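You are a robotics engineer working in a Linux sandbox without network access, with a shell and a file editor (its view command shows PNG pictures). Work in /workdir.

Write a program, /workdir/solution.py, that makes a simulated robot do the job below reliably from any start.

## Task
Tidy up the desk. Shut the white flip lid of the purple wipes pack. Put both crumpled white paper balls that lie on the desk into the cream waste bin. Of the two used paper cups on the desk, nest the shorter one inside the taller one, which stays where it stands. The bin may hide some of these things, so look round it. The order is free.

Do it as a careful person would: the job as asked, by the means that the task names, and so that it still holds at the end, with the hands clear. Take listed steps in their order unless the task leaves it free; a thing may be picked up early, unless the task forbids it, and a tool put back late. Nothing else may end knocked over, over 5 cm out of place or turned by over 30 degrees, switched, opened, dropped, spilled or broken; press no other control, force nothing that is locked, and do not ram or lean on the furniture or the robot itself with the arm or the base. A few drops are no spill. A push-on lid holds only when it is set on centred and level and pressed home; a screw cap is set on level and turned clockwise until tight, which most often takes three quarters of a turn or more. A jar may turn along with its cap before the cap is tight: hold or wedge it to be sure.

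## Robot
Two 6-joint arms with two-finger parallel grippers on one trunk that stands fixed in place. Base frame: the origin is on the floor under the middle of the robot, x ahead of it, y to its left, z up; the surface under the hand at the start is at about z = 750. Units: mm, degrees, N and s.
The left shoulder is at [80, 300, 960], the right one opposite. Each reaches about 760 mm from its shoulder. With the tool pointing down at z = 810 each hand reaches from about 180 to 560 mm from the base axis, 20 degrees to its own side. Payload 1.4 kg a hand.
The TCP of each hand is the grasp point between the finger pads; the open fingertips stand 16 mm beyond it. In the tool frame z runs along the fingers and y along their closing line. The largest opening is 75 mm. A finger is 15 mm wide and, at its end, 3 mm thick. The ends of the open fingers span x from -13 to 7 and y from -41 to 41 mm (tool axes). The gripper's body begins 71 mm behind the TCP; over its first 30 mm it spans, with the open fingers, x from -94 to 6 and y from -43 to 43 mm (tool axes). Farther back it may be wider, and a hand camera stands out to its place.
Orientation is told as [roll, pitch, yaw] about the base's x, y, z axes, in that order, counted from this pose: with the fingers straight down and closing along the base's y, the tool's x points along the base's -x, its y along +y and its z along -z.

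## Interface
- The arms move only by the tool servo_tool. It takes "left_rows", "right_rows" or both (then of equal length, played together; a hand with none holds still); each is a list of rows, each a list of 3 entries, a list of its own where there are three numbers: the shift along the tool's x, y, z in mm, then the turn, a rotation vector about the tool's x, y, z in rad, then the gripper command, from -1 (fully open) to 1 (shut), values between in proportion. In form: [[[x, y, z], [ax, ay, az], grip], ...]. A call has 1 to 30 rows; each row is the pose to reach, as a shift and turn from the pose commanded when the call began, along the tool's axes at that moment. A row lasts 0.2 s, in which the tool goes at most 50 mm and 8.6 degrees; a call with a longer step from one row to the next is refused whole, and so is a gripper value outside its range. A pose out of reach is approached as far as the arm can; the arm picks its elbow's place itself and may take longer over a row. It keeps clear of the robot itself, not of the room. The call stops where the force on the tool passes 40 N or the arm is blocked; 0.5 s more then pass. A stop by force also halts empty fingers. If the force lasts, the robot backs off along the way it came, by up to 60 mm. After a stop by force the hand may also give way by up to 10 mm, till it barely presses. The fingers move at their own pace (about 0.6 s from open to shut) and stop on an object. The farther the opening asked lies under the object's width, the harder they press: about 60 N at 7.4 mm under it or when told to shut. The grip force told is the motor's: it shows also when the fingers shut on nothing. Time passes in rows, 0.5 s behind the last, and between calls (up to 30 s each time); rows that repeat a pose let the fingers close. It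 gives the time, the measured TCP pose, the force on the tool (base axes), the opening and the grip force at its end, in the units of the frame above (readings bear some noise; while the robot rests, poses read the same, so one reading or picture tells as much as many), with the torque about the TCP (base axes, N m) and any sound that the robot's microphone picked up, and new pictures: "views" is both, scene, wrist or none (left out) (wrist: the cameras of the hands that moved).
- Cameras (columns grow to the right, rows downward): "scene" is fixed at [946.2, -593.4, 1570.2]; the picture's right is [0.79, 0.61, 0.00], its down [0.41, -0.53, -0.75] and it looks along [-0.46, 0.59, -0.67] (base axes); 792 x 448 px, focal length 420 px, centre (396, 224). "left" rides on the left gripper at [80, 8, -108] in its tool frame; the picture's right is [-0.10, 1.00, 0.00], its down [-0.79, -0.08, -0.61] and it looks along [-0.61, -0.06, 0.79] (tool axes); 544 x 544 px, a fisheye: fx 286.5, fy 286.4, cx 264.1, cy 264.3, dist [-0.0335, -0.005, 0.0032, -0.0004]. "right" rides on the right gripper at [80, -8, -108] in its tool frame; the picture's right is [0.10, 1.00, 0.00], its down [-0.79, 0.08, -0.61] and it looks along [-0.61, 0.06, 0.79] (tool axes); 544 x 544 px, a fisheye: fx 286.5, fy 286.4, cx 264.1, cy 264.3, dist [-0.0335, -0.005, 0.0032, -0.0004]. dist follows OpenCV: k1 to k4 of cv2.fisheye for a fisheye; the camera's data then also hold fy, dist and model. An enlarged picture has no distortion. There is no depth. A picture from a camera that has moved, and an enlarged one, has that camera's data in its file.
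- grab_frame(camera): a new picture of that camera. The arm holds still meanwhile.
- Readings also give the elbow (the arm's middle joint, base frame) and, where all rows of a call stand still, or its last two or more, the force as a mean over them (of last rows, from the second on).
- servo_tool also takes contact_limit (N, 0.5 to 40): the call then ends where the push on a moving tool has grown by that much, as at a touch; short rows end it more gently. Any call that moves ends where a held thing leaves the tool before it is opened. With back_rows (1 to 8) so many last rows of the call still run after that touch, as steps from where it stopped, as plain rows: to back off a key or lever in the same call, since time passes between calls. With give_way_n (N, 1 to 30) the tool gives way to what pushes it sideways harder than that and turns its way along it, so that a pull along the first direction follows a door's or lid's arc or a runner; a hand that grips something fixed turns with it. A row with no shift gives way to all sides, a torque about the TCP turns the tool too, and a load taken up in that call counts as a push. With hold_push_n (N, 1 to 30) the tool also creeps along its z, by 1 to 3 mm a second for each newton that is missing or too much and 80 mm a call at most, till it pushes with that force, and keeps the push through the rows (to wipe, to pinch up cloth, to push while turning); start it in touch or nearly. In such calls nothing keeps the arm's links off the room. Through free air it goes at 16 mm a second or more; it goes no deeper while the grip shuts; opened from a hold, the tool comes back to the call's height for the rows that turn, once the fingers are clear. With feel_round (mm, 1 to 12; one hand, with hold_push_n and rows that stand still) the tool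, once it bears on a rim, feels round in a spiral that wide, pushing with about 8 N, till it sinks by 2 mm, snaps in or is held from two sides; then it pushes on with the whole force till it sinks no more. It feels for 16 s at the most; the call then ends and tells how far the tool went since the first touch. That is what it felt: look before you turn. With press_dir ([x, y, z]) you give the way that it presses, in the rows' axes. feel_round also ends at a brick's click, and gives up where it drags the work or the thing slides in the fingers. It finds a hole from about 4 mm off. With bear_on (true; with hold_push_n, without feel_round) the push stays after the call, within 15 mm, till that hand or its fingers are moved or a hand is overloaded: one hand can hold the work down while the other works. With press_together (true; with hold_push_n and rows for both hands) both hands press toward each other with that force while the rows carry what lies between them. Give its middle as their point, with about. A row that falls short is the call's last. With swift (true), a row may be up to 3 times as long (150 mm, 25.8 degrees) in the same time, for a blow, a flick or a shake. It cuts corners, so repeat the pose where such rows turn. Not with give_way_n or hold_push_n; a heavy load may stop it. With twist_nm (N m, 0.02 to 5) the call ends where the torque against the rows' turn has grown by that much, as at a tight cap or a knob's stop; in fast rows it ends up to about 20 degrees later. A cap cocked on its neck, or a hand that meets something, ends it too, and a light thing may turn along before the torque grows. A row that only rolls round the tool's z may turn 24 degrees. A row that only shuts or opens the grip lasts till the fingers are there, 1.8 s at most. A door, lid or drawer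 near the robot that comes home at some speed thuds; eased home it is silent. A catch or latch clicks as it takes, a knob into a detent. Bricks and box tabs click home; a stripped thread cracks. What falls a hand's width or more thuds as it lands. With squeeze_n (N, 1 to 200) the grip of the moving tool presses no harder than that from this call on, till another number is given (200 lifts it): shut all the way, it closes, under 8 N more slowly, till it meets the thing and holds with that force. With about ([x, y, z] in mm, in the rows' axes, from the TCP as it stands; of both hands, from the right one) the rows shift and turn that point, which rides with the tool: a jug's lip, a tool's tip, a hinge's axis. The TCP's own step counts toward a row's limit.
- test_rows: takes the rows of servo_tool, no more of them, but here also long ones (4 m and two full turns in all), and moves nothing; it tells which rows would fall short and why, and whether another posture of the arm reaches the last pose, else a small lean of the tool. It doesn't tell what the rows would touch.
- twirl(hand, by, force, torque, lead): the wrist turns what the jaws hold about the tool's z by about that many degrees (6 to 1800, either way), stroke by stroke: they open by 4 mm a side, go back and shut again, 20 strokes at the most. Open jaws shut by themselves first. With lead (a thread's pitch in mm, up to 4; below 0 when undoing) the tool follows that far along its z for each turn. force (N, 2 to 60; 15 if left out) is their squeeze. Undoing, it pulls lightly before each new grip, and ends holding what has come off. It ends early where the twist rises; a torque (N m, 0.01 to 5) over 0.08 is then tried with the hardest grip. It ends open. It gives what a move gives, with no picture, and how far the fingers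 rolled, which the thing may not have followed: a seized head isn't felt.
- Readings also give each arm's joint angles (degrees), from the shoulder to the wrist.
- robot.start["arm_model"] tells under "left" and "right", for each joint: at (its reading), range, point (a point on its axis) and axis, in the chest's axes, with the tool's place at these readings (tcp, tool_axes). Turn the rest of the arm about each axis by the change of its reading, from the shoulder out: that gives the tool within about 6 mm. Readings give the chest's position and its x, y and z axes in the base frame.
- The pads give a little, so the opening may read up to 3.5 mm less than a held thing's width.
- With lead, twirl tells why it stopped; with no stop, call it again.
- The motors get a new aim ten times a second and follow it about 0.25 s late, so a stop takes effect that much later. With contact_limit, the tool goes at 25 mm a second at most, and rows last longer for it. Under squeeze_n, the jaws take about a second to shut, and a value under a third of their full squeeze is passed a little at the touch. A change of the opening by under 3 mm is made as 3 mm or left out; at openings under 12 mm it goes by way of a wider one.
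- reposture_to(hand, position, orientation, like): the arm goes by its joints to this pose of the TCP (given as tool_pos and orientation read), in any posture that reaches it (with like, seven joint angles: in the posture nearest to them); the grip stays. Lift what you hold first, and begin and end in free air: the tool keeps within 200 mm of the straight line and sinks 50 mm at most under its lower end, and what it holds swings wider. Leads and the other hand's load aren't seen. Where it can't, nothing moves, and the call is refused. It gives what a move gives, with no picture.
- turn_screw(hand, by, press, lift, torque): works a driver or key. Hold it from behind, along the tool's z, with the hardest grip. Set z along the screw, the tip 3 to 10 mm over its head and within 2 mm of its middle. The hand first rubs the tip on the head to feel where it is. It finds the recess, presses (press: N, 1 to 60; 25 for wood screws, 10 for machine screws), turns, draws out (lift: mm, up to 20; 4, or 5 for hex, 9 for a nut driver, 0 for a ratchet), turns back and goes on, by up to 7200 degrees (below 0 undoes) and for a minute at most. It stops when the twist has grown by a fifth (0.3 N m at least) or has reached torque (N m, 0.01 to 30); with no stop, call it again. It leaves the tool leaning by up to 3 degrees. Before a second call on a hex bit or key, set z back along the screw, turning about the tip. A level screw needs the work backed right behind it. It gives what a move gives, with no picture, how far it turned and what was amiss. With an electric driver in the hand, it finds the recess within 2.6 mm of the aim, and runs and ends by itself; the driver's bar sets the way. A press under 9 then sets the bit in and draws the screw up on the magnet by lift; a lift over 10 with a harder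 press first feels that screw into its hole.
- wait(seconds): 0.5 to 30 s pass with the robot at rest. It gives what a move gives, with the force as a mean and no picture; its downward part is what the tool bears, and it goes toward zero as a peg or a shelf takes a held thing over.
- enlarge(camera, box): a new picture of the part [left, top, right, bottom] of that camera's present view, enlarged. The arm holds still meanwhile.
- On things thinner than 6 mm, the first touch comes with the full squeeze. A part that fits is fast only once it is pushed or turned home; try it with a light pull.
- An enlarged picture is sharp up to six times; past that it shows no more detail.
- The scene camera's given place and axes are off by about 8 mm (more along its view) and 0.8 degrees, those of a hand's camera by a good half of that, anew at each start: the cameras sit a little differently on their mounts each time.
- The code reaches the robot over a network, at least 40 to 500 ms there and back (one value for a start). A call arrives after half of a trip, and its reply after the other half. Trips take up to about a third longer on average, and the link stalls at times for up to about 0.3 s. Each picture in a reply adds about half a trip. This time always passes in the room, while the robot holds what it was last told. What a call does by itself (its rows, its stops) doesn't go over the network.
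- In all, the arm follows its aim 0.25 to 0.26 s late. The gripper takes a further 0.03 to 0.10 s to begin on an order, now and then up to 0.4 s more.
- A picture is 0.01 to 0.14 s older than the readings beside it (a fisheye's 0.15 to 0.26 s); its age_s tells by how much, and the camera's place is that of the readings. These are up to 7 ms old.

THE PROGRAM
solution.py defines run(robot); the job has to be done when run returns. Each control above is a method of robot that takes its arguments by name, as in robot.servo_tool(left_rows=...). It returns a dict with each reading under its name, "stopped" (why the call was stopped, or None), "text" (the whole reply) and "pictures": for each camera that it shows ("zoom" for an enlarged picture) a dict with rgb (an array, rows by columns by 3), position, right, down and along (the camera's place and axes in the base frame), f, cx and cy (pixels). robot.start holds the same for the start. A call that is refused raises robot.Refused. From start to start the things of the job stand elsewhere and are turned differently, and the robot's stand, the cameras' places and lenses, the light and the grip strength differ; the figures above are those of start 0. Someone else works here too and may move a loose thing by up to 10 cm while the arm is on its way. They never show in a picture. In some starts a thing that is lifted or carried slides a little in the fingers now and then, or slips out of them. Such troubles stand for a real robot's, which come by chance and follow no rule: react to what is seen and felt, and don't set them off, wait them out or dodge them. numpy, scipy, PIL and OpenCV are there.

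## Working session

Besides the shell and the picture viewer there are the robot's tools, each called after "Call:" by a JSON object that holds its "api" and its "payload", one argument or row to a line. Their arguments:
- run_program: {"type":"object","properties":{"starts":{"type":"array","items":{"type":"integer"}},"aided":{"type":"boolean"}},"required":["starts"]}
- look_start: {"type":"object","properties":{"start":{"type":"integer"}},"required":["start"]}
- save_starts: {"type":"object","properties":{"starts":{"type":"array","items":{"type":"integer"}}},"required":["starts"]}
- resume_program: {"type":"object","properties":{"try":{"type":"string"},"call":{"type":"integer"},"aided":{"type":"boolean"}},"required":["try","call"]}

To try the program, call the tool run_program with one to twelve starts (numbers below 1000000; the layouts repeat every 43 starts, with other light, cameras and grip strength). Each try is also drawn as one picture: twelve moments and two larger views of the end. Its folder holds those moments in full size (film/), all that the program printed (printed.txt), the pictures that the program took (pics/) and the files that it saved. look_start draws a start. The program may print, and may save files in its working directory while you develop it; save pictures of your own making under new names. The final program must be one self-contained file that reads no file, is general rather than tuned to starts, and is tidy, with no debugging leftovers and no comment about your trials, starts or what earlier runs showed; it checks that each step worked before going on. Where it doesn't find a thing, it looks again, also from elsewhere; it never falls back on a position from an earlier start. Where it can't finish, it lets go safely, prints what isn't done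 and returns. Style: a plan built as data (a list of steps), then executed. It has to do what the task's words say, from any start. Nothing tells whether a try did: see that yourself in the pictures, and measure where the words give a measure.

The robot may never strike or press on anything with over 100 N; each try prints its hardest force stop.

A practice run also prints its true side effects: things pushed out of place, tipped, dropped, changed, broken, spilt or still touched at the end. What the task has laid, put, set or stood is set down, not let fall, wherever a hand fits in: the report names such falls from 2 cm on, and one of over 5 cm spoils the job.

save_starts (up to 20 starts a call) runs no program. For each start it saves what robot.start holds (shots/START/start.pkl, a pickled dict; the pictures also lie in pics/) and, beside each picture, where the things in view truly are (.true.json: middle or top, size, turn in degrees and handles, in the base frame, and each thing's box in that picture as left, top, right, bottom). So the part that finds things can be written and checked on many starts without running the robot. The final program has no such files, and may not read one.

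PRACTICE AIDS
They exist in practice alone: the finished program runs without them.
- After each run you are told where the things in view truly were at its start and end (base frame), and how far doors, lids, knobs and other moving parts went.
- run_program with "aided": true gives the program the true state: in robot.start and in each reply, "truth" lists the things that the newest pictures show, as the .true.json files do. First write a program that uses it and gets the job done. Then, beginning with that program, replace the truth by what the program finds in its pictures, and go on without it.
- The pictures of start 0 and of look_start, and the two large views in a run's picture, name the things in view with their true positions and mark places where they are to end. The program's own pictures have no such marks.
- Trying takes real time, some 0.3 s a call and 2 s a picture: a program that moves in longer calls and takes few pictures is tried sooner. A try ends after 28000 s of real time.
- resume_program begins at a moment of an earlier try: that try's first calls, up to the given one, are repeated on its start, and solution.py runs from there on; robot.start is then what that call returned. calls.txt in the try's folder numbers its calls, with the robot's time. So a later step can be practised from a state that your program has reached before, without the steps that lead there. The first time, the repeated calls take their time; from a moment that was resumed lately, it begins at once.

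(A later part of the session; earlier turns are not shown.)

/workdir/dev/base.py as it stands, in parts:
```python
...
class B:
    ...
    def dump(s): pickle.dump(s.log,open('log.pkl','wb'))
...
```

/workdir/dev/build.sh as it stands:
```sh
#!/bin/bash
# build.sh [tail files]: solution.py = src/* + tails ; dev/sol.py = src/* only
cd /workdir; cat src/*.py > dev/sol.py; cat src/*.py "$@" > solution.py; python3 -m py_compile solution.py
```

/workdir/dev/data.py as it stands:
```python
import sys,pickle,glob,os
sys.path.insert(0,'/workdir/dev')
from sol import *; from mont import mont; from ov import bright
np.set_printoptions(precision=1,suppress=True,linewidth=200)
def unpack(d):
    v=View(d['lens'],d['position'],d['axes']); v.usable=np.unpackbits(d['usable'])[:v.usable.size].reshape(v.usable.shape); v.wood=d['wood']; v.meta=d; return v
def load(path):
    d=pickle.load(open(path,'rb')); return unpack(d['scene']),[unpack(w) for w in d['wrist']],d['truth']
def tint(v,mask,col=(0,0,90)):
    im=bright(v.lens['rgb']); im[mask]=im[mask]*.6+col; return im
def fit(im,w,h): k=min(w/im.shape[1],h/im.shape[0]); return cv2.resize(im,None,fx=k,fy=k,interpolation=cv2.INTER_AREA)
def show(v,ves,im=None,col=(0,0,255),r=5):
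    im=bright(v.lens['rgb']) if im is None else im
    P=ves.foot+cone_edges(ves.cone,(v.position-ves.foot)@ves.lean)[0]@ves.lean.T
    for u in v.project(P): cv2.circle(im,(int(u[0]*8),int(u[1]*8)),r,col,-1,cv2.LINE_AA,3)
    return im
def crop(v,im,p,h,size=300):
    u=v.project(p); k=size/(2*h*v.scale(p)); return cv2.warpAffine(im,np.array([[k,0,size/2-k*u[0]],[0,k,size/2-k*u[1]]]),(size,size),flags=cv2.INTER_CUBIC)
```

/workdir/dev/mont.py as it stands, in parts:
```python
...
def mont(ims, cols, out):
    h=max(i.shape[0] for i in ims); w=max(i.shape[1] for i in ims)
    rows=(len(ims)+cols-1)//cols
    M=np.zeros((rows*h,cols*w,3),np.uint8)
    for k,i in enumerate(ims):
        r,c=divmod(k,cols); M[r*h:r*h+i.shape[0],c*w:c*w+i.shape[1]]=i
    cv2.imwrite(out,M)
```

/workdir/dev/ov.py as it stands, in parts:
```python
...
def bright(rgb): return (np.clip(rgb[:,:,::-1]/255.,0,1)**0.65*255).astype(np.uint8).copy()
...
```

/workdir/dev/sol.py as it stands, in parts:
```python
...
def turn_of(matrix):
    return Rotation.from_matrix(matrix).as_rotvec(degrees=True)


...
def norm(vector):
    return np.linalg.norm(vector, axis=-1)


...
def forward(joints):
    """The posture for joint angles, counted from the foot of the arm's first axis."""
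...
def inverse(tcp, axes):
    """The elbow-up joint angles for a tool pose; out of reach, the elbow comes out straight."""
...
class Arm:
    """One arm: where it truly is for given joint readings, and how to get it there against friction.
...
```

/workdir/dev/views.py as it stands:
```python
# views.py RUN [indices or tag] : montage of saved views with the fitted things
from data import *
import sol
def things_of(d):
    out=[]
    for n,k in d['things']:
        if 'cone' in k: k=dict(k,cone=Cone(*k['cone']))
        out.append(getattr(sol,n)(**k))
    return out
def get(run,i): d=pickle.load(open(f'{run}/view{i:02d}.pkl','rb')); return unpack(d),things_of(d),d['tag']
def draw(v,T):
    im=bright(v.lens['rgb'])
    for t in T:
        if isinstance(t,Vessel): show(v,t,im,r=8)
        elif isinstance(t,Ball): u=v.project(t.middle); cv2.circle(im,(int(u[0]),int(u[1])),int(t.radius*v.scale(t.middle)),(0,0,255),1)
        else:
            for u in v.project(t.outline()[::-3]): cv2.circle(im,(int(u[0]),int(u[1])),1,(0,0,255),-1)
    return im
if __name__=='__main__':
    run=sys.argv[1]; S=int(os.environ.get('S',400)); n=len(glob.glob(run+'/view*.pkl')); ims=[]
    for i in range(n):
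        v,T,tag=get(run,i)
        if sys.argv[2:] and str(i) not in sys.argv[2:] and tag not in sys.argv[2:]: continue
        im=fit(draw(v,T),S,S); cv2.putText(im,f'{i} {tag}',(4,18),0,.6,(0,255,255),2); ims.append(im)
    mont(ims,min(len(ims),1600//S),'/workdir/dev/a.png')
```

```bash
cd /workdir; sed -n '9,200p' runs/011_start0/out.txt | cut -c1-260; S=400 python3 dev/views.py runs/011_start0 $(seq 12 27)
```

```text
nest plan right 40 30.0 62.0 31.16 24.02
nest plan right 34 30.0 64.0 29.47 24.65
nest plan right 28 30.0 64.0 29.85 24.65
  play 20 want [   6.5   29.9   29.  -102.8   44.5  -27.5] cmd [   6.9   31.7   29.  -103.4   45.1  -28.1] left [ 0.1 -1.5  0.3  0.2 -0.3  0.2] [ 1.4 -0.5  6.6] at [-23.6  17.7 150.8 -38.7  45.4 -32.3] 
  play 2 want [ 0.1 -1.5  0.3  0.2 -0.3  0.2] cmd [ 0.1 -3.3  0.3  0.8 -0.9  0.8] left [ 0.   1.1 -0.3 -0.2  0.3 -0.3] [ 0.5  0.6 -3.5] at [-23.5  15.1 151.4 -38.3  44.8 -31.8] 
look right True [ 1.9  0.5 -1.1]
[view 5 cup]
cup 98.0 [ 482.7 -308.1  750.5] [-3.  -2.3  0.5] [0.4 0.  0. ] 0.98
  play 5 want [ 4.6  5.1 -3.7 -3.5 -3.1  3.6] cmd [ 4.6  6.9 -4.7 -4.1 -3.1  3.6] left [-0.1 -0.5  0.4  0.2 -0.  -0. ] [-1.8 -0.4  1.1] at [-18.8  20.7 147.3 -42.   41.7 -28.2] 
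  play 2 want [-0.1 -0.5  0.4  0.2 -0.  -0. ] cmd [-0.5 -2.3  1.4  0.8  0.   0. ] left [ 0.1  0.7 -0.3 -0.1 -0.  -0.1] [ 0.9 -0.1 -2.2] at [-19.   19.5 148.  -41.7  41.7 -28.1] 
  play 2 want [ 0.1  0.7 -0.3 -0.1 -0.  -0.1] cmd [ 0.   2.5 -1.3 -0.7  0.  -0.6] left [ 0.2 -0.8 -0.   1.  -0.   0.2] [-0.6  1.3  2.7] at [-19.1  21.  147.7 -42.8  41.7 -28.4] 
  play 2 want [ 0.2 -0.8 -0.   1.  -0.   0.2] cmd [ 0.4 -2.6  0.   1.6  0.   0.8] left [-0.   1.3  0.6 -1.6 -0.   0.1] [-2.3  0.5 -6.1] at [-18.9  18.9 147.1 -40.2  41.7 -28.3] 
[view 6 cup]
cup 98.0 [ 483.  -306.6  750.9] [0.1 1.3 0.4] [ 0.5 -0.1  0. ] 0.95
off 32 [ 0.9 -2.5  5.6]
  play 3 want [ 0.2  1.1  0.7 -1.7 -0.2  0.3] cmd [ 0.2  2.9  1.1 -2.3 -0.2  0.3] left [ 0.1 -1.1 -0.   0.8 -0.  -0.2] [0.7 0.4 4.6] at [-18.8  21.1 147.8 -42.7  41.5 -27.8] 
  play 3 want [ 0.1 -1.1 -0.   0.8 -0.  -0.2] cmd [ 0.1 -2.9  0.   1.4  0.  -0.8] left [-0.1  0.6 -0.  -0.2  0.1  0.3] [-0.8  0.1 -3. ] at [-18.6  19.4 147.8 -41.7  41.4 -28.3] 
  play 2 want [-0.1  0.6 -0.  -0.2  0.1  0.3] cmd [-0.4  2.4  0.  -0.8  0.   0.9] left [ 0.1 -0.8 -0.1  0.5  0.2 -0.6] [1.5 0.4 4.1] at [-18.8  20.8 147.9 -42.4  41.3 -27.4] 
  play 3 want [ 0.1 -0.8 -0.1  0.5  0.2 -0.6] cmd [ 0.4 -2.6 -1.   1.1  0.6 -1.2] left [ 0.   0.9  0.7 -0.9 -0.4  0.6] [-4.   0.7 -6.7] at [-18.7  19.1 147.1 -41.   41.9 -28.6] 
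[view 7 cup]
cup 98.0 [ 482.8 -307.1  750.7] [ 0.1 -0.4 -0.3] [0.6 0.2 0. ] 0.96
off 32 [ 3.2 -2.1  6.9]
  play 4 want [-0.1  1.   0.6 -0.9 -0.4  0.6] cmd [ 0.   2.8  1.6 -1.5 -1.   1.2] left [-0.2 -0.8 -0.6  0.8  0.1 -0.3] [ 3.5 -2.1  5.3] at [-18.6  20.9 148.3 -42.7  41.4 -27.7] 
  play 4 want [-0.2 -0.8 -0.6  0.8  0.1 -0.3] cmd [-0.5 -2.6 -1.6  1.4  0.7 -0.9] left [-0.1  0.5  0.6 -0.3  0.   0.2] [-4.4  1.3 -5. ] at [-18.7  19.6 147.1 -41.6  41.5 -28.2] 
  play 4 want [-0.1  0.5  0.6 -0.3  0.   0.2] cmd [ 0.   2.3  1.6 -0.9  0.   0.8] left [ 0.1 -0.4 -0.4 -0.  -0.1  0.1] [ 3.4 -0.4  3.9] at [-18.9  20.5 148.1 -41.9  41.6 -28.1] 
  play 4 want [ 0.1 -0.4 -0.4 -0.  -0.1  0.1] cmd [ 0.3 -2.2 -1.4  0.   0.   0. ] left [-0.4  0.4  0.   0.6  0.  -0.4] [-2.7 -1.7 -4. ] at [-18.4  19.7 147.7 -42.5  41.5 -27.6] 
[view 8 cup]
cup 98.0 [ 482.7 -305.9  750. ] [ 0.1  1.3 -0.6] [0.4 0.3 0. ] 1.0
off 32 [ 2.4 -0.9  4.5]
  play 6 want [ 4.5  3.8 -4.7 -0.5 -3.8  3.4] cmd [ 4.5  5.6 -4.7 -1.1 -4.4  3.9] left [ 0.5 -0.5 -0.1  0.6  0.  -0.2] [0.6 3.  2.3] at [-14.4  24.  143.1 -43.6  37.7 -24. ] 
  play 2 want [ 0.5 -0.5 -0.1  0.6  0.  -0.2] cmd [ 0.5 -2.3 -0.1  1.2  0.  -0.8] left [-0.1  0.5  0.5 -0.6  0.3  0.2] [-2.9  0.6 -3.5] at [-13.8  23.  142.5 -42.4  37.4 -24.4] 
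  play 4 want [-0.1  0.5  0.5 -0.6  0.3  0.2] cmd [-0.5  2.3  1.5 -1.2  0.6  0.8] left [ 0.1 -0.6 -0.9  0.7  0.2 -0.2] [ 5.6 -0.6  6.5] at [-14.   24.1 143.9 -43.7  37.5 -24. ] 
  play 4 want [ 0.1 -0.6 -0.9  0.7  0.2 -0.2] cmd [ 0.  -2.4 -1.9  1.3  0.2 -0.8] left [ 0.2  0.3  0.8 -0.3 -0.1  0.3] [-4.9  2.2 -4.8] at [-14.1  23.2 142.2 -42.7  37.8 -24.5] 
[view 9 cup]
cup 98.0 [ 482.9 -308.2  750.7] [-0.2 -2.2  0.7] [ 0.3 -0.2  0. ] 1.0
off 0 [ 4.3 -2.5  4. ]
  play 4 want [-0.3  0.1  0.7  0.1  0.2 -0. ] cmd [-0.4  1.9  1.7  0.1  0.2  0. ] left [-0.1 -0.5 -0.5  0.1  0.1  0.1] [ 4.2 -1.   5.2] at [-14.3  23.8 143.4 -42.7  37.9 -24.6] 
  play 4 want [-0.1 -0.5 -0.5  0.1  0.1  0.1] cmd [ 0.  -2.3 -1.5  0.1  0.1  0. ] left [ 0.1  0.7  0.5 -0.6 -0.4  0.2] [-3.   0.9 -5.8] at [-14.5  22.6 142.4 -42.   38.4 -24.7] 
  play 4 want [ 0.1  0.7  0.5 -0.6 -0.4  0.2] cmd [ 0.3  2.5  1.5 -1.2 -1.   0.6] left [-0.1 -0.9 -0.5  0.8  0.2 -0.2] [ 3.3 -0.7  6.1] at [-14.3  24.2 143.4 -43.4  37.8 -24.3] 
  play 4 want [-0.1 -0.9 -0.5  0.8  0.2 -0.2] cmd [ 0.  -2.7 -1.5  1.4  0.8 -0.8] left [-0.2  0.7  0.5 -0.5  0.   0.1] [-3.5 -0.1 -5.7] at [-14.2  22.6 142.4 -42.1  38.  -24.6] 
[view 10 cup]
cup 98.0 [ 483.3 -306.5  750.9] [0.6 1.5 0.2] [0.5 0.1 0. ] 0.98
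off 0 [ 1.7 -2.6  5.4]
  play 4 want [ 0.1  0.7  0.4 -0.6 -0.2  0.3] cmd [ 0.3  2.5  1.4 -1.2 -0.8  0.9] left [-0.1 -0.7 -0.3  0.3  0.   0.1] [ 2.5 -0.9  4.6] at [-14.   24.  143.1 -43.   37.8 -24.4] 
  play 4 want [-0.1 -0.7 -0.3  0.3  0.   0.1] cmd [ 0.  -2.5 -1.3  0.9  0.   0.1] left [ 0.   0.6  0.3 -0.5  0.2 -0.2] [-2.3  1.3 -4.3] at [-14.1  22.7 142.5 -42.2  37.6 -24.1] 
  play 4 want [ 0.   0.6  0.3 -0.5  0.2 -0.2] cmd [ 0.   2.4  1.3 -1.1  0.6 -0.8] left [-0.1 -0.7 -0.3  0.6  0.1  0.2] [ 1.6 -0.4  4. ] at [-14.   24.  143.1 -43.3  37.7 -24.5] 
  play 4 want [-0.1 -0.7 -0.3  0.6  0.1  0.2] cmd [ 0.  -2.5 -1.3  1.2  0.1  0.8] left [ 0.   0.3  0.5 -0.7 -0.5 -0.2] [-1.9 -0.6 -3.4] at [-14.1  23.  142.3 -42.   38.3 -24.1] 
[view 11 cup]
cup 98.0 [ 482.9 -308.   750.4] [-0.5 -1.2 -0.4] [0.1 0.  0. ] 0.95
off 0 [3.  0.4 3.7]
gripped 61.8
[view 12 zoom]
  play 6 want [-0.  -8.7 -1.3 10.   0.  -0. ] cmd [ 0.  -9.1 -1.4 10.   0.   0. ] left [-0.   0.3 -0.3  0.7  0.1 -0. ] [-0.5  0.1 -2. ] at [-14.   13.6 141.2 -32.7  38.  -24. ] 
[view 13 held]
held [ 485.4 -310.6  790.2] [-0.2 -5.  -2.3] [ 3.6 -1.2  0. ] 0.71 61.8
placing 65.0 0.0 11.15 63.46
  play 14 want [ 11.9  31.7 -97.   73.6   4.6 -11.3] cmd [ 12.   33.5 -97.   73.6   4.6 -11.8] left [ 0.  -0.6 -0.1  0.7  0.1 -0.1] [-2.6  0.3  5. ] at [ -2.1  45.9  44.3  40.2  42.5 -35.2] 
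  play 6 want [  5.6  15.4 -14.    6.    6.7 -10.3] cmd [  5.6  15.4 -14.    6.    6.7 -10.3] left [ 0.1  1.1 -1.7  0.1  0.2  0.2] [ 3.1  1.5 -0.4] at [  3.4  60.2  32.   46.1  49.  -45.7] 
[view 14 held]
held [ 669.4 -154.6  888.1] [-0.8  2.4  0.3] [ 3.8  7.5 -0. ] 0.58 62.1
[view 15 cup]
cup 115.0 [ 681.1 -155.7  754.4] [1.3 2.2 4.4] [0.5 0.5 0. ] 0.98
  play 3 want [-0.1  3.4 -4.   0.3  0.3 -0. ] cmd [-0.5  3.4 -4.   0.3  0.3  0. ] left [ 0.1 -1.   2.2 -0.8 -0.1  0.3] [-2.2  0.6 -1.6] at [  3.2  64.6  25.8  47.2  49.4 -46. ] 
  play 2 want [ 0.1 -1.   2.2 -0.8 -0.1  0.3] cmd [ 0.4 -2.8  3.2 -1.4 -0.7  0.6] left [-0.1 -0.2 -0.5 -0.  -0.1 -0.2] [ 2.  -1.5  5.3] at [  3.4  63.8  28.5  46.4  49.4 -45.5] 
  play 3 want [-0.1 -0.2 -0.5 -0.  -0.1 -0.2] cmd [-0.4 -0.2 -1.5  0.  -0.1 -0.8] left [ 0.1  0.9  1.6 -0.3  0.2  0.6] [ -3.1   1.3 -18.1] at [  3.2  62.7  26.4  46.7  49.1 -46.3] 
  play 8 want [ 0.1  0.9  1.6 -0.3  0.2  0.6] cmd [ 0.4  2.7  2.6 -0.3  0.8  1.2] left [-0.2 -0.7 -3.4  1.9 -0.3 -0.7] [ 4.1 -3.1 24.6] at [  3.5  64.3  31.4  44.5  49.6 -45. ] 
[view 16 held]
held [ 672.7 -157.4  851.2] [-1.  -4.9 -1.8] [-1.9 -4.1  0. ] 0.57 62.1
[view 17 cup]
cup 115.0 [ 682.4 -155.2  754.1] [ 1.   0.3 -0.3] [0.8 0.2 0. ] 0.97
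  play 5 want [ 0.4 -2.7  5.8 -6.  -0.7 -0. ] cmd [ 0.4 -4.5  5.8 -6.  -1.3  0. ] left [ 0.2  1.   0.1 -0.8 -0.2 -0. ] [  1.3   1.7 -10. ] at [  3.7  60.6  37.1  39.3  49.1 -45. ] 
  play 5 want [ 0.2  1.   0.1 -0.8 -0.2 -0. ] cmd [ 0.2  2.8  0.1 -0.8 -0.2  0. ] left [-0.1 -0.9  1.2 -0.2  0.  -0. ] [-2.1 -1.3  1.9] at [  4.   62.5  36.   38.7  48.9 -45. ] 
  play 4 want [-0.1 -0.9  1.2 -0.2  0.  -0. ] cmd [-0.5 -2.7  1.2 -0.2  0.   0. ] left [ 0.2 -0.5  0.6 -0.6  0.2  0.1] [-0.5  2.5  2.6] at [  3.7  62.1  36.6  39.1  48.7 -45.1] 
  play 2 want [ 0.2 -0.5  0.6 -0.6  0.2  0.1] cmd [ 0.6 -0.5  0.6 -0.6  0.6  0.1] left [-0.1  0.9 -1.4  0.4  0.  -0.1] [ 2.3 -1.1 -1.5] at [  4.   60.7  38.6  38.1  48.9 -44.9] 
[view 18 held]
held [ 683.6 -146.9  858.2] [ 2.6 10.7  4.3] [-4.3 -2.9  0. ] 0.66 62.1
[view 19 cup]
cup 115.0 [ 680.4 -155.6  754.1] [-2.  -0.4  0. ] [0.8 0.2 0. ] 0.88
  play 8 want [-1.1 -1.2 11.2 -9.2  0.6 -1.2] cmd [-1.5 -1.2 11.2 -9.2  0.6 -1.8] left [ 0.  -0.5  1.1 -0.5  0.2  0.2] [-2.4  0.8 -0.5] at [  2.9  60.   48.7  29.4  49.3 -46.3] 
  play 1 want [ 0.  -0.5  1.1 -0.5  0.2  0.2] cmd [ 0.  -0.5  1.1 -0.5  0.2  0.8] left [ 0.   0.5 -1.1  0.6  0.2 -0.1] [1.  0.9 1. ] at [  2.9  59.   50.9  28.3  49.3 -46. ] 
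[view 20 in]
[view 21 zoom]
opened 65.1 65.3
[view 22 zoom]
opened 68.2 68.5
[view 23 zoom]
opened 71.3 71.4
[view 24 zoom]
opened 74.4 74.6
[view 25 zoom]
opened 77.5 74.6
[view 26 zoom]
  play 11 want [-4.8 -5.4  9.3  1.   2.9 -6.2] cmd [-4.8 -5.7  9.7  1.1  3.3 -6.8] left [-0.  -0.2  0.3 -0.8 -0.5  0.6] [ 1.8 -1.2  0.4] at [ -1.9  53.5  60.3  29.6  53.1 -52.8] 
[view 27 after]
[view 28 zoom]
  play 27 want [-28.5 -66.4  61.7  33.9 -52.6  47.6] cmd [-28.5 -66.4  61.7  33.9 -53.2  48.2] left [-0.2  1.  -1.1  1.2 -0.4 -0.4] [-1.3 -1.7  1.7] at [-30.2 -13.9 123.1  62.3   0.9  -4.8] 
```

View /workdir/dev/a.png

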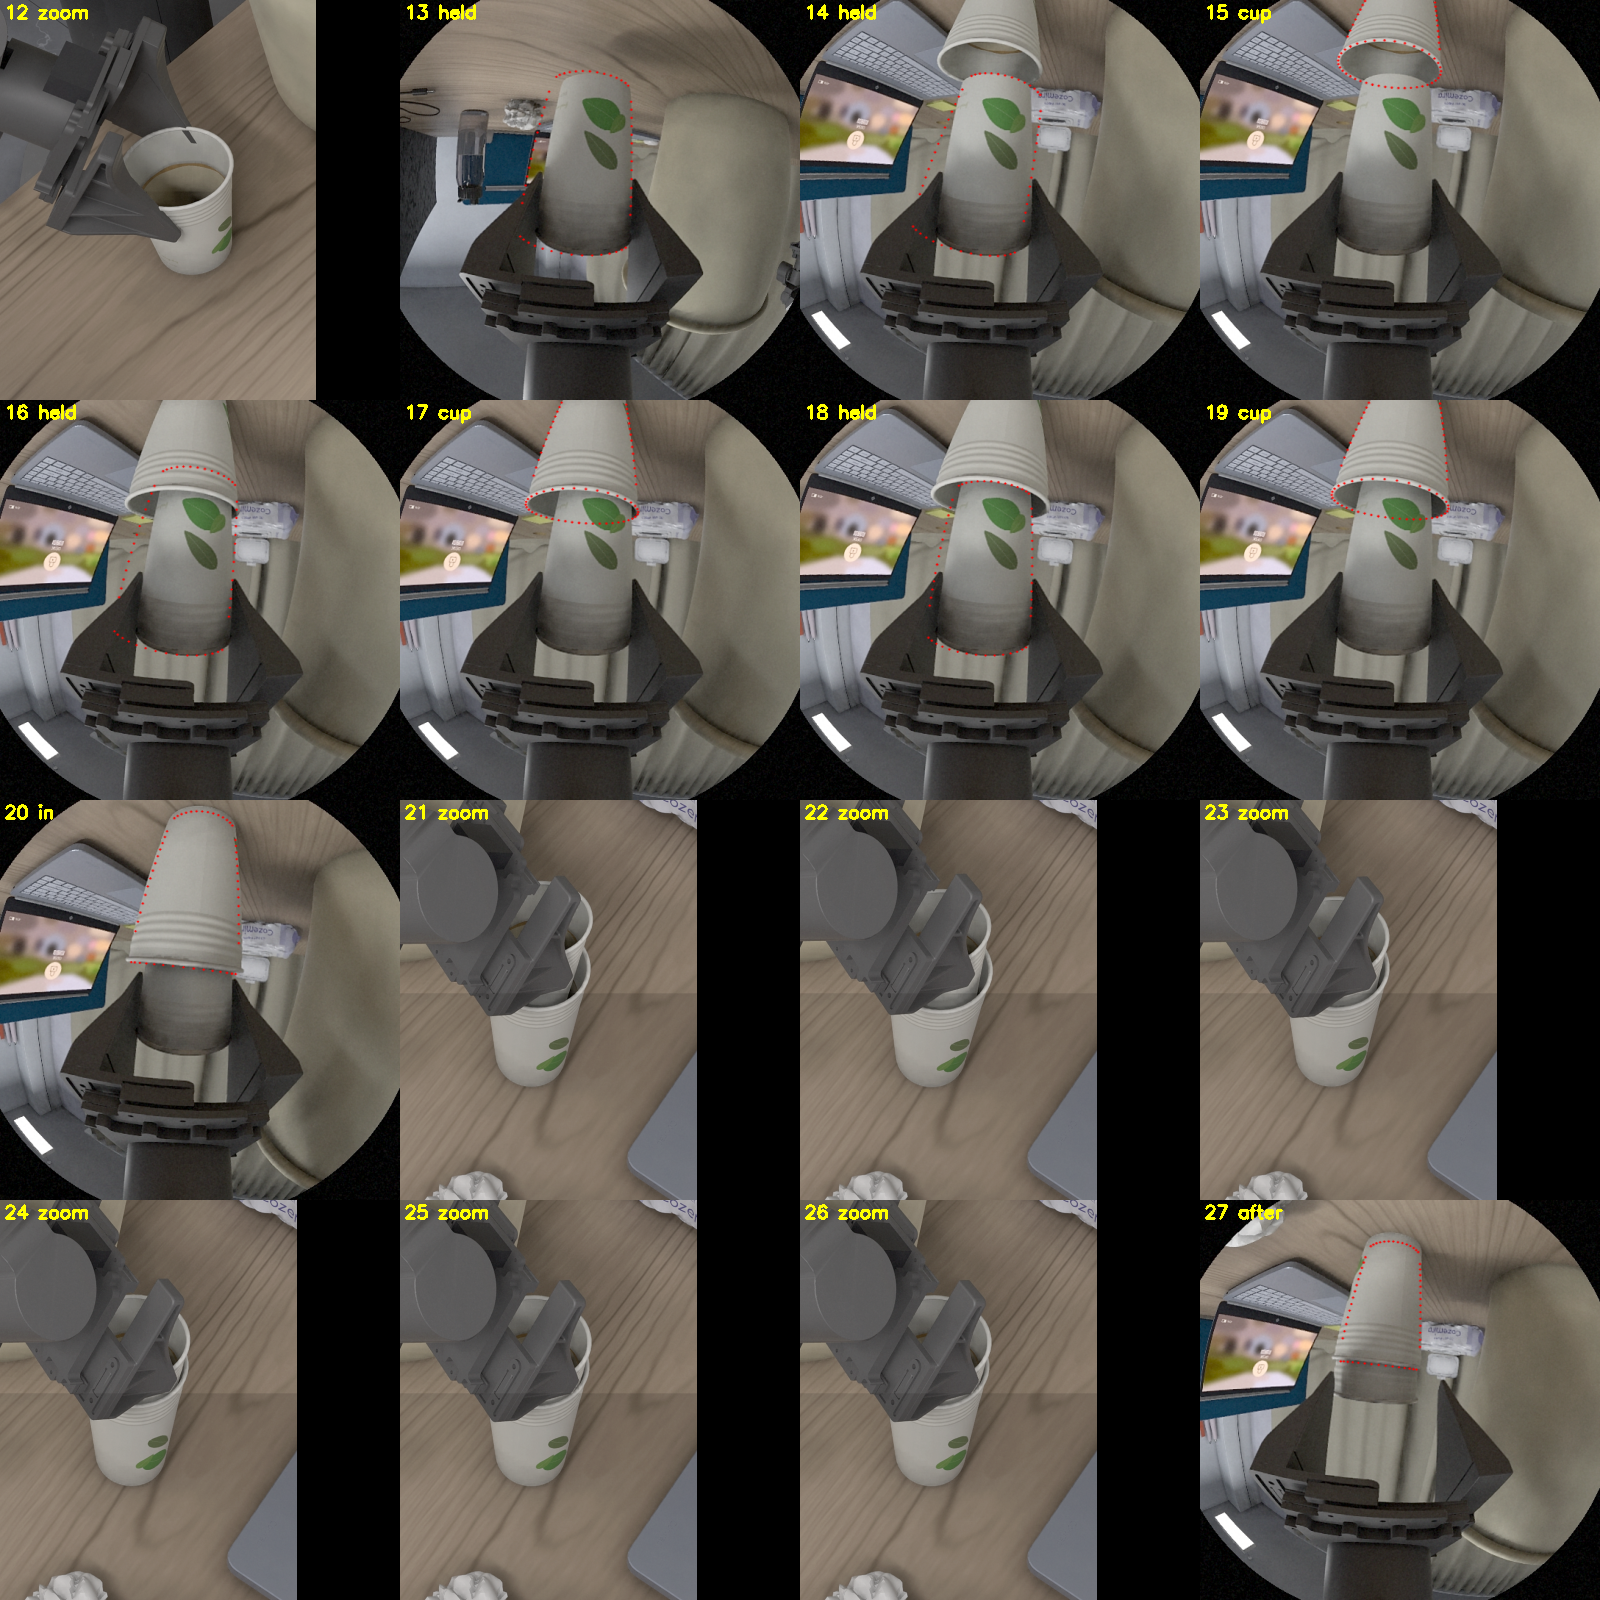

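```bash
cd /workdir; cat > dev/t7.py <<'E'
from views import *
ims=[]
for i in (11,13,14):
    v,T,tag=get('../runs/011_start0',i)
    im=draw(v,T) if i==11 else bright(v.lens['rgb'])
    ims.append(cv2.resize(im[70:400,130:380],None,fx=2.1,fy=2.1,interpolation=cv2.INTER_CUBIC))
mont(ims,3,'/workdir/dev/a.png')
E
cd dev; python3 t7.py
```

```text
(no output)
```

View /workdir/dev/a.png

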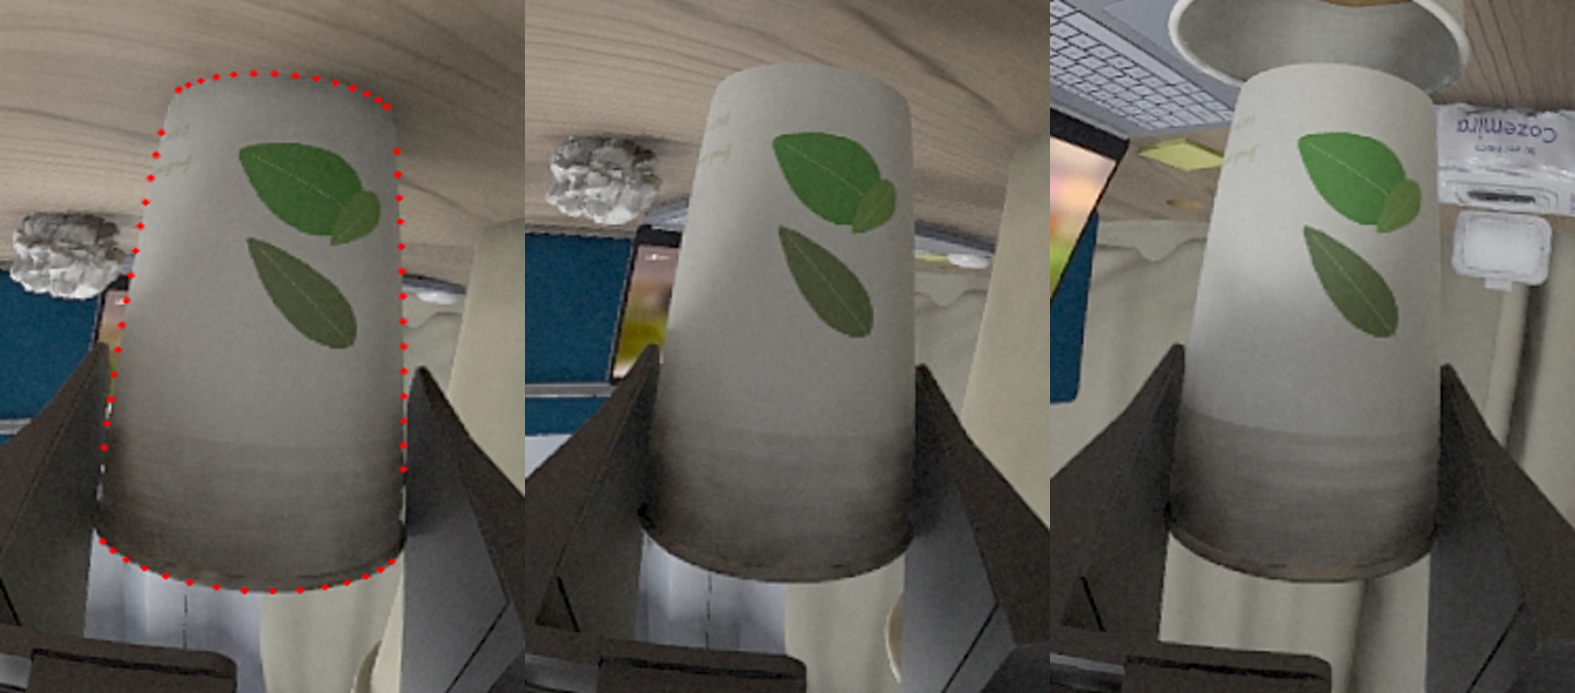

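```bash
cd /workdir; cat > dev/tail_ident.py <<'E'


def run(robot):
    arm=Arm(robot,'left'); rng=np.random.default_rng(0); L=[]
    R0=np.diag([-1.,1,-1])
    def rec(kind,r,P,A): L.append(dict(kind=kind,P=P.copy(),A=A.copy(),q=r['left_joint angles'],pos=r['left_tool_pos'],ori=r['left_orientation'],f=r['left_force'],stopped=r['stopped'],text=r['text'][:0])); pickle.dump((arm.base,L),open('ident.pkl','wb'))
    r=robot.servo_tool(left_rows=[[[0,0,-40],[0,0,0],-1],[[0,0,-80],[0,0,0],-1]])
    for q in ([15,10,125,-10,20,-10],[15,35,70,15,35,-20],[15,50,32,40,40,-30]):
        t=forward(np.array(q,float)); P=t.tcp+arm.base; A=t.axes
        r=robot.reposture_to(hand='left',position=P.tolist(),orientation=Rotation.from_matrix(A@R0.T).as_euler('xyz',degrees=True).tolist())
        print(q,P,r['left_tool_pos'],r['left_joint angles']); rec('anchor',r,P,A)
        for k in range(36):
            dq=rng.normal(0,1,6)*[.5,1,1.2,1,.7,.7]*(rng.random(6)<.75)
            t=forward(np.array(q,float)+dq*1.2); P1=t.tcp+arm.base; A1=t.axes
            if k%6==5: P1,A1=P,A
            n=int(np.ceil(max(norm(P1-P),1)/6)); sh=(P1-P)@A; rv=np.radians(turn_of(A.T@A1))
            r=robot.servo_tool(left_rows=[[(sh*min(i/n,1)).tolist(),(rv*min(i/n,1)).tolist(),-1] for i in range(1,n+2)])
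            P,A=P1,A1; rec('move',r,P,A)
E
bash dev/build.sh dev/tail_ident.py
```

```text
(no output)
```

Call:
{"api": "run_program", "payload": {
  "starts": [0,43],
  "aided": true
}}

```text
start 0: the program ran to its end; ended at 181 s after 112 calls; force stops 0; side effects: none; picture: runs/012_start0/film.png
truly, at the start (base frame, mm): wipes lid middle [660.0, 204.0, 845.0], turned to 100.0 degrees (shut 0.0, open 150.0); paper ball middle [722.0, -298.0, 773.0]; waste bin middle [477.0, -80.0, 878.0], turned 95.0 degrees; paper ball middle [487.0, 205.0, 768.0]; used paper cup middle [481.0, -304.0, 799.0], turned 2.0 degrees; tall used paper cup middle [674.0, -156.0, 808.0], turned 152.0 degrees; wet wipe middle [660.0, 170.0, 799.0], its own corners [[592.0, 132.0, 798.0], [593.0, 203.0, 802.0], [728.0, 203.0, 802.0], [727.0, 132.0, 798.0]], 36% lying open; wet wipes pack middle [660.0, 170.0, 781.0], turned -90.0 degrees
truly, at the end (base frame, mm): wipes lid middle [660.0, 204.0, 845.0], turned to 100.0 degrees (shut 0.0, open 150.0); paper ball middle [722.0, -298.0, 773.0]; waste bin middle [477.0, -80.0, 878.0], turned 95.0 degrees; paper ball middle [487.0, 205.0, 768.0]; used paper cup middle [481.0, -304.0, 799.0], turned 2.0 degrees; tall used paper cup middle [674.0, -156.0, 808.0], turned 152.0 degrees; wet wipe middle [660.0, 170.0, 799.0], its own corners [[592.0, 132.0, 798.0], [593.0, 203.0, 802.0], [728.0, 203.0, 802.0], [727.0, 132.0, 798.0]], 36% lying open; small notebook cover middle [863.0, 333.0, 754.0], turned to -0.0 degrees (shut 0.0, open 175.0); small notebook middle [863.0, 333.0, 752.0], turned 39.0 degrees; wet wipes pack middle [660.0, 170.0, 781.0], turned -90.0 degrees
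truly, parts that move: wipes lid turns from 0 (shut) to 150 (open) degrees: 100 at the start, 100 to 100 on the way, 100 at the end; small notebook cover turns from 0 (shut) to 175 (open) degrees: -0 at the start, -0 to -0 on the way, -0 at the end
[15, 10, 125, -10, 20, -10] [479.  463.8 920.1] [481.3, 463.0, 918.7] [-14.9, 10.6, 0.0, 124.3, -9.4, 109.7, 9.8]
[15, 35, 70, 15, 35, -20] [ 610.6  533.6 1025.5] [584.7, 524.7, 1004.7] [-14.4, 33.9, 0.0, 71.6, 22.7, 126.8, 20.6]
[15, 50, 32, 40, 40, -30] [ 634.5  547.2 1076.6] [590.4, 528.9, 1009.9] [-14.3, 50.7, 0.0, 35.9, 54.7, 130.4, 30.8]

start 43: the program ran to its end; ended at 189 s after 112 calls; force stops 0; side effects: none; picture: runs/012_start43/film.png
truly, at the start (base frame, mm): wipes lid middle [660.0, 204.0, 845.0], turned to 100.0 degrees (shut 0.0, open 150.0); paper ball middle [722.0, -298.0, 773.0]; waste bin middle [477.0, -80.0, 878.0], turned 95.0 degrees; paper ball middle [487.0, 205.0, 768.0]; used paper cup middle [481.0, -304.0, 799.0], turned 2.0 degrees; tall used paper cup middle [674.0, -156.0, 808.0], turned 152.0 degrees; wet wipe middle [660.0, 170.0, 799.0], its own corners [[592.0, 132.0, 798.0], [593.0, 203.0, 802.0], [728.0, 203.0, 802.0], [727.0, 132.0, 798.0]], 36% lying open; wet wipes pack middle [660.0, 170.0, 781.0], turned -90.0 degrees
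truly, at the end (base frame, mm): wipes lid middle [660.0, 204.0, 845.0], turned to 100.0 degrees (shut 0.0, open 150.0); paper ball middle [722.0, -298.0, 773.0]; waste bin middle [477.0, -80.0, 878.0], turned 95.0 degrees; paper ball middle [487.0, 205.0, 768.0]; used paper cup middle [481.0, -304.0, 799.0], turned 2.0 degrees; tall used paper cup middle [674.0, -156.0, 808.0], turned 152.0 degrees; small notebook cover middle [863.0, 333.0, 754.0], turned to -0.0 degrees (shut 0.0, open 175.0); small notebook middle [863.0, 333.0, 752.0], turned 39.0 degrees
truly, parts that move: wipes lid turns from 0 (shut) to 150 (open) degrees: 100 at the start, 100 to 100 on the way, 100 at the end; small notebook cover turns from 0 (shut) to 175 (open) degrees: -0 at the start, -0 to -0 on the way, -0 at the end
[15, 10, 125, -10, 20, -10] [479.1 463.8 920.1] [481.3, 462.1, 917.3] [-14.7, 10.7, 0.0, 124.6, -9.9, 109.8, 9.7]
[15, 35, 70, 15, 35, -20] [ 610.7  533.6 1025.5] [585.8, 524.0, 1004.9] [-14.3, 34.0, 0.0, 71.6, 22.5, 126.7, 20.5]
[15, 50, 32, 40, 40, -30] [ 634.6  547.2 1076.6] [598.5, 526.2, 1017.3] [-14.2, 51.2, 0.0, 33.7, 54.4, 129.2, 31.7]
```

```bash
cd /workdir/dev; cat > t8.py <<'E'
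from data import *
np.set_printoptions(precision=2,suppress=True,linewidth=220)
base,L=pickle.load(open(sys.argv[1]+'/ident.pkl','rb'))
signs=np.array([-1,1,1,1,1,-1])
for k,d in enumerate(L):
    q=(np.delete(d['q'],2)-[0,0,0,0,90,0])*signs; qc=inverse(d['P']-base,d['A'])
    if k%37<int(sys.argv[2]): print(k,d['kind'][0],qc,'lag',q-qc,np.array(d['pos'])-d['P'],forward(q).tcp+base-d['pos'],d['stopped'] or '')
E
python3 t8.py ../runs/012_start0 14
```

```text
0 a [ 15.  10. 125. -10.  20. -10.] lag [-0.1  0.6 -0.7  0.6 -0.3  0.2] [ 2.25 -0.81 -1.35] [-0.23 -0.17 -0.35] 
1 m [ 15.08   9.84 125.92 -10.    20.    -9.7 ] lag [-0.08  0.56 -0.22 -0.   -0.3   0.1 ] [ 1.6  -1.11 -2.94] [-0.3   0.07  0.13] 
2 m [ 13.6    9.74 123.21 -10.88  19.54 -10.27] lag [ 0.2   0.46  0.59 -0.02  0.16  0.27] [-3.32  1.09 -6.98] [-0.58  0.21 -0.48] 
3 m [ 15.54  10.11 123.93 -11.11  19.62  -9.82] lag [-0.14  0.09 -0.13  0.31 -0.02 -0.18] [ 0.92 -1.45 -0.29] [-0.65  0.17 -0.42] 
4 m [ 14.61   9.84 126.13 -10.    18.94  -8.73] lag [ 0.19  0.36 -0.33 -0.1   0.16 -0.37] [1.14 2.31 0.03] [-0.   -0.3  -0.14] 
5 m [ 16.08  11.58 125.51 -10.    20.    -9.45] lag [-0.18 -0.58  0.39 -0.2  -0.1   0.15] [-0.12 -1.49  2.81] [-0.18 -0.22 -0.52] 
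6 m [ 16.08  11.58 125.51 -10.    20.    -9.45] lag [-0.18 -0.58  0.39 -0.2  -0.1   0.15] [ 0.08 -1.49  2.21] [-0.38 -0.22  0.08] 
7 m [ 15.     9.26 127.62 -10.    19.44  -9.21] lag [ 0.2   0.64 -0.32 -0.1   0.06  0.01] [ 1.51  1.87 -1.71] [-0.72  0.08 -0.53] 
8 m [ 14.23  10.   125.   -10.    19.37 -10.  ] lag [ 0.17 -0.1   0.6   0.2   0.03  0.2 ] [-3.86  0.41 -3.84] [-0.3   0.11  0.05] 
9 m [ 15.1    9.3  123.07 -10.    20.42  -9.17] lag [-0.3   0.5   0.63  0.1  -0.12 -0.13] [-2.01 -3.02 -8.47] [-0.42 -0.51 -0.03] 
10 m [ 15.    10.46 125.    -9.87  19.94  -9.83] lag [-0.2  -0.56 -0.1  -0.13  0.16  0.03] [ 1.44 -0.27  4.9 ] [ 0.16 -0.43  0.42] 
11 m [ 15.47  11.01 125.11 -11.71  20.   -10.65] lag [-0.37 -0.81 -0.11  0.21  0.2   0.15] [ 1.43 -2.06  6.1 ] [-0.19  0.04  0.22] 
12 m [ 15.47  11.01 125.11 -11.71  20.   -10.65] lag [-0.37 -0.81 -0.11  0.21  0.2   0.15] [ 1.33 -1.96  6.  ] [-0.09 -0.06  0.32] 
13 m [ 15.23  10.38 124.48 -12.28  20.   -10.68] lag [ 0.07 -0.18  0.52  0.28 -0.2   0.18] [-3.01 -0.95 -2.86] [-0.22  0.2  -0.18] 
37 a [ 15.  35.  70.  15.  35. -20.] lag [-0.6 -1.1  1.6  7.7  1.8 -0.6] [-25.87  -8.85 -20.77] [-0.34  0.02  0.47] 
38 m [ 14.46  36.15  70.78  14.82  35.   -21.26] lag [-0.26 -1.75  0.52  7.88  2.7   0.16] [-27.4   -2.87  -4.86] [-0.49  0.08 -0.67] 
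39 m [ 15.    35.    71.85  14.35  35.09 -20.  ] lag [-0.8  -0.8  -0.15  7.85  2.71 -0.5 ] [-22.33  -7.86  -9.9 ] [-0.18  0.36 -0.15] 
40 m [ 14.5   33.93  71.69  14.9   35.   -20.  ] lag [-0.4   0.17  0.11  7.1   2.8  -0.4 ] [-22.29  -2.9  -19.72] [0.14 0.04 0.32] 
41 m [ 14.92  34.64  69.5   11.99  34.28 -20.16] lag [-0.72 -0.54  2.3   9.91  3.42 -0.24] [-34.68  -8.38 -36.72] [-0.29  0.42  0.07] 
42 m [ 14.35  33.7   70.    15.66  35.   -20.41] lag [-0.35  0.4   1.6   6.64  2.7  -0.39] [-24.39  -3.06 -31.15] [-0.18 -0.02 -0.18] 
43 m [ 14.35  33.7   70.    15.66  35.   -20.41] lag [-0.25  0.4   1.6   6.64  2.7  -0.39] [-24.69  -2.46 -30.85] [-0.27  0.3  -0.48] 
44 m [ 15.27  32.97  68.95  16.48  35.25 -20.01] lag [-0.87  0.93  2.25  6.62  1.45 -0.69] [-20.79 -10.78 -43.07] [ 0.14 -0.43  0.73] 
45 m [ 14.92  36.56  68.61  17.31  36.58 -21.44] lag [-0.82 -1.26  0.59  7.39  1.92 -0.16] [-22.48 -10.12 -10.25] [-0.23  0.51  0.62] 
46 m [ 14.69  37.19  70.42  14.88  35.   -19.47] lag [-0.99 -1.89 -0.12  8.22  4.3  -0.23] [-26.73  -5.94   1.24] [-0.12 -0.39  0.25] 
47 m [ 15.22  33.63  67.53  14.67  35.   -18.92] lag [-1.02  1.17  2.27  9.73  2.4  -0.88] [-28.33 -12.72 -53.18] [-0.49  0.08  0.03] 
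48 m [ 15.07  35.96  69.27  15.43  35.35 -21.05] lag [-0.87 -1.06  0.63  8.77  2.45  0.05] [-26.72 -10.09 -15.76] [-0.28  0.3   0.19] 
49 m [ 15.07  35.96  69.27  15.43  35.35 -21.05] lag [-0.87 -1.06  0.63  8.77  2.35  0.05] [-26.72 -10.09 -15.76] [-0.1   0.09  0.09] 
50 m [ 14.97  35.    68.55  14.06  36.07 -20.  ] lag [-0.77 -0.1   1.35 10.04  1.83 -0.9 ] [-28.82 -11.88 -34.29] [-0.44  0.42 -0.46] 
74 a [ 15.  50.  32.  40.  40. -30.] lag [-0.7  0.7  3.9 14.7  0.4 -0.8] [-44.12 -18.28 -66.67] [-0.26 -0.23  0.04] 
75 m [ 14.82  50.05  32.77  40.    39.29 -30.  ] lag [-0.52  1.35  1.73 15.7   1.11 -1.  ] [-45.41 -15.02 -60.63] [-0.23 -0.07  0.31] 
76 m [ 14.97  49.44  31.5   40.    40.   -31.32] lag [-0.77  1.36  4.2  17.5   0.4  -0.68] [-52.01 -20.63 -80.87] [-0.15 -0.47 -0.06] stopped in row 4 (left hand): the arm was blocked (hand on something outside); the commanded pose is now the measured one
77 m [ 14.74  50.65  32.    40.26  40.   -29.65] lag [-0.74 -0.55  7.1  13.44  0.5  -0.65] [-48.8  -19.72 -70.9 ] [-0.27  0.21  0.29] 
78 m [ 14.27  48.85  29.29  39.18  41.12 -30.47] lag [-0.47  5.25 -3.19 21.22 -0.42 -1.03] [-42.32 -17.82 -84.52] [-0.34  0.54 -0.76] 
79 m [ 15.62  48.71  31.74  40.8   39.75 -29.06] lag [-1.52  1.79  1.66 15.1   0.45 -0.54] [-35.93 -24.91 -64.59] [-0.25 -0.13 -0.01] 
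80 m [ 15.62  48.71  31.74  40.8   39.75 -29.06] lag [-1.52  1.79  1.66 15.1   0.45 -0.54] [-36.03 -24.91 -64.59] [-0.15 -0.13 -0.01] 
81 m [ 14.89  48.76  32.    39.8   38.84 -29.44] lag [-0.89  1.74  2.9  15.4   0.86 -0.46] [-42.45 -18.12 -72.95] [-0.35 -0.46  0.01] 
82 m [ 15.3   50.    30.51  40.36  40.97 -30.  ] lag [-1.4   0.3   5.29 13.94 -0.37 -0.1 ] [-39.53 -25.97 -71.03] [-0.03 -0.38 -0.16] 
83 m [ 15.    50.    32.    39.07  40.64 -30.  ] lag [-1.2  -0.4   5.6  13.73  0.66 -0.1 ] [-43.06 -22.98 -64.75] [-0.5   0.54 -0.1 ] 
84 m [ 14.78  48.17  32.47  40.    39.77 -30.97] lag [-0.78  2.53  1.53 16.1   0.63 -0.23] [-41.31 -17.78 -74.23] [-0.3   0.23  0.68] 
85 m [ 14.7   50.    32.12  41.08  41.85 -29.39] lag [-0.8   0.4   5.28 14.62 -0.05 -1.01] [-46.34 -20.54 -70.2 ] [ 0.02 -0.33 -0.18] 
86 m [ 14.7   50.    32.12  41.08  41.85 -29.39] lag [-0.8   0.4   5.28 14.62 -0.05 -1.01] [-46.34 -20.54 -70.2 ] [ 0.02 -0.33 -0.18] 
87 m [ 14.86  51.42  32.44  40.23  40.   -31.15] lag [-0.76 -1.52 10.06 12.27  0.7  -0.55] [-53.95 -21.31 -76.23] [-0.46  0.63  0.21] 
```

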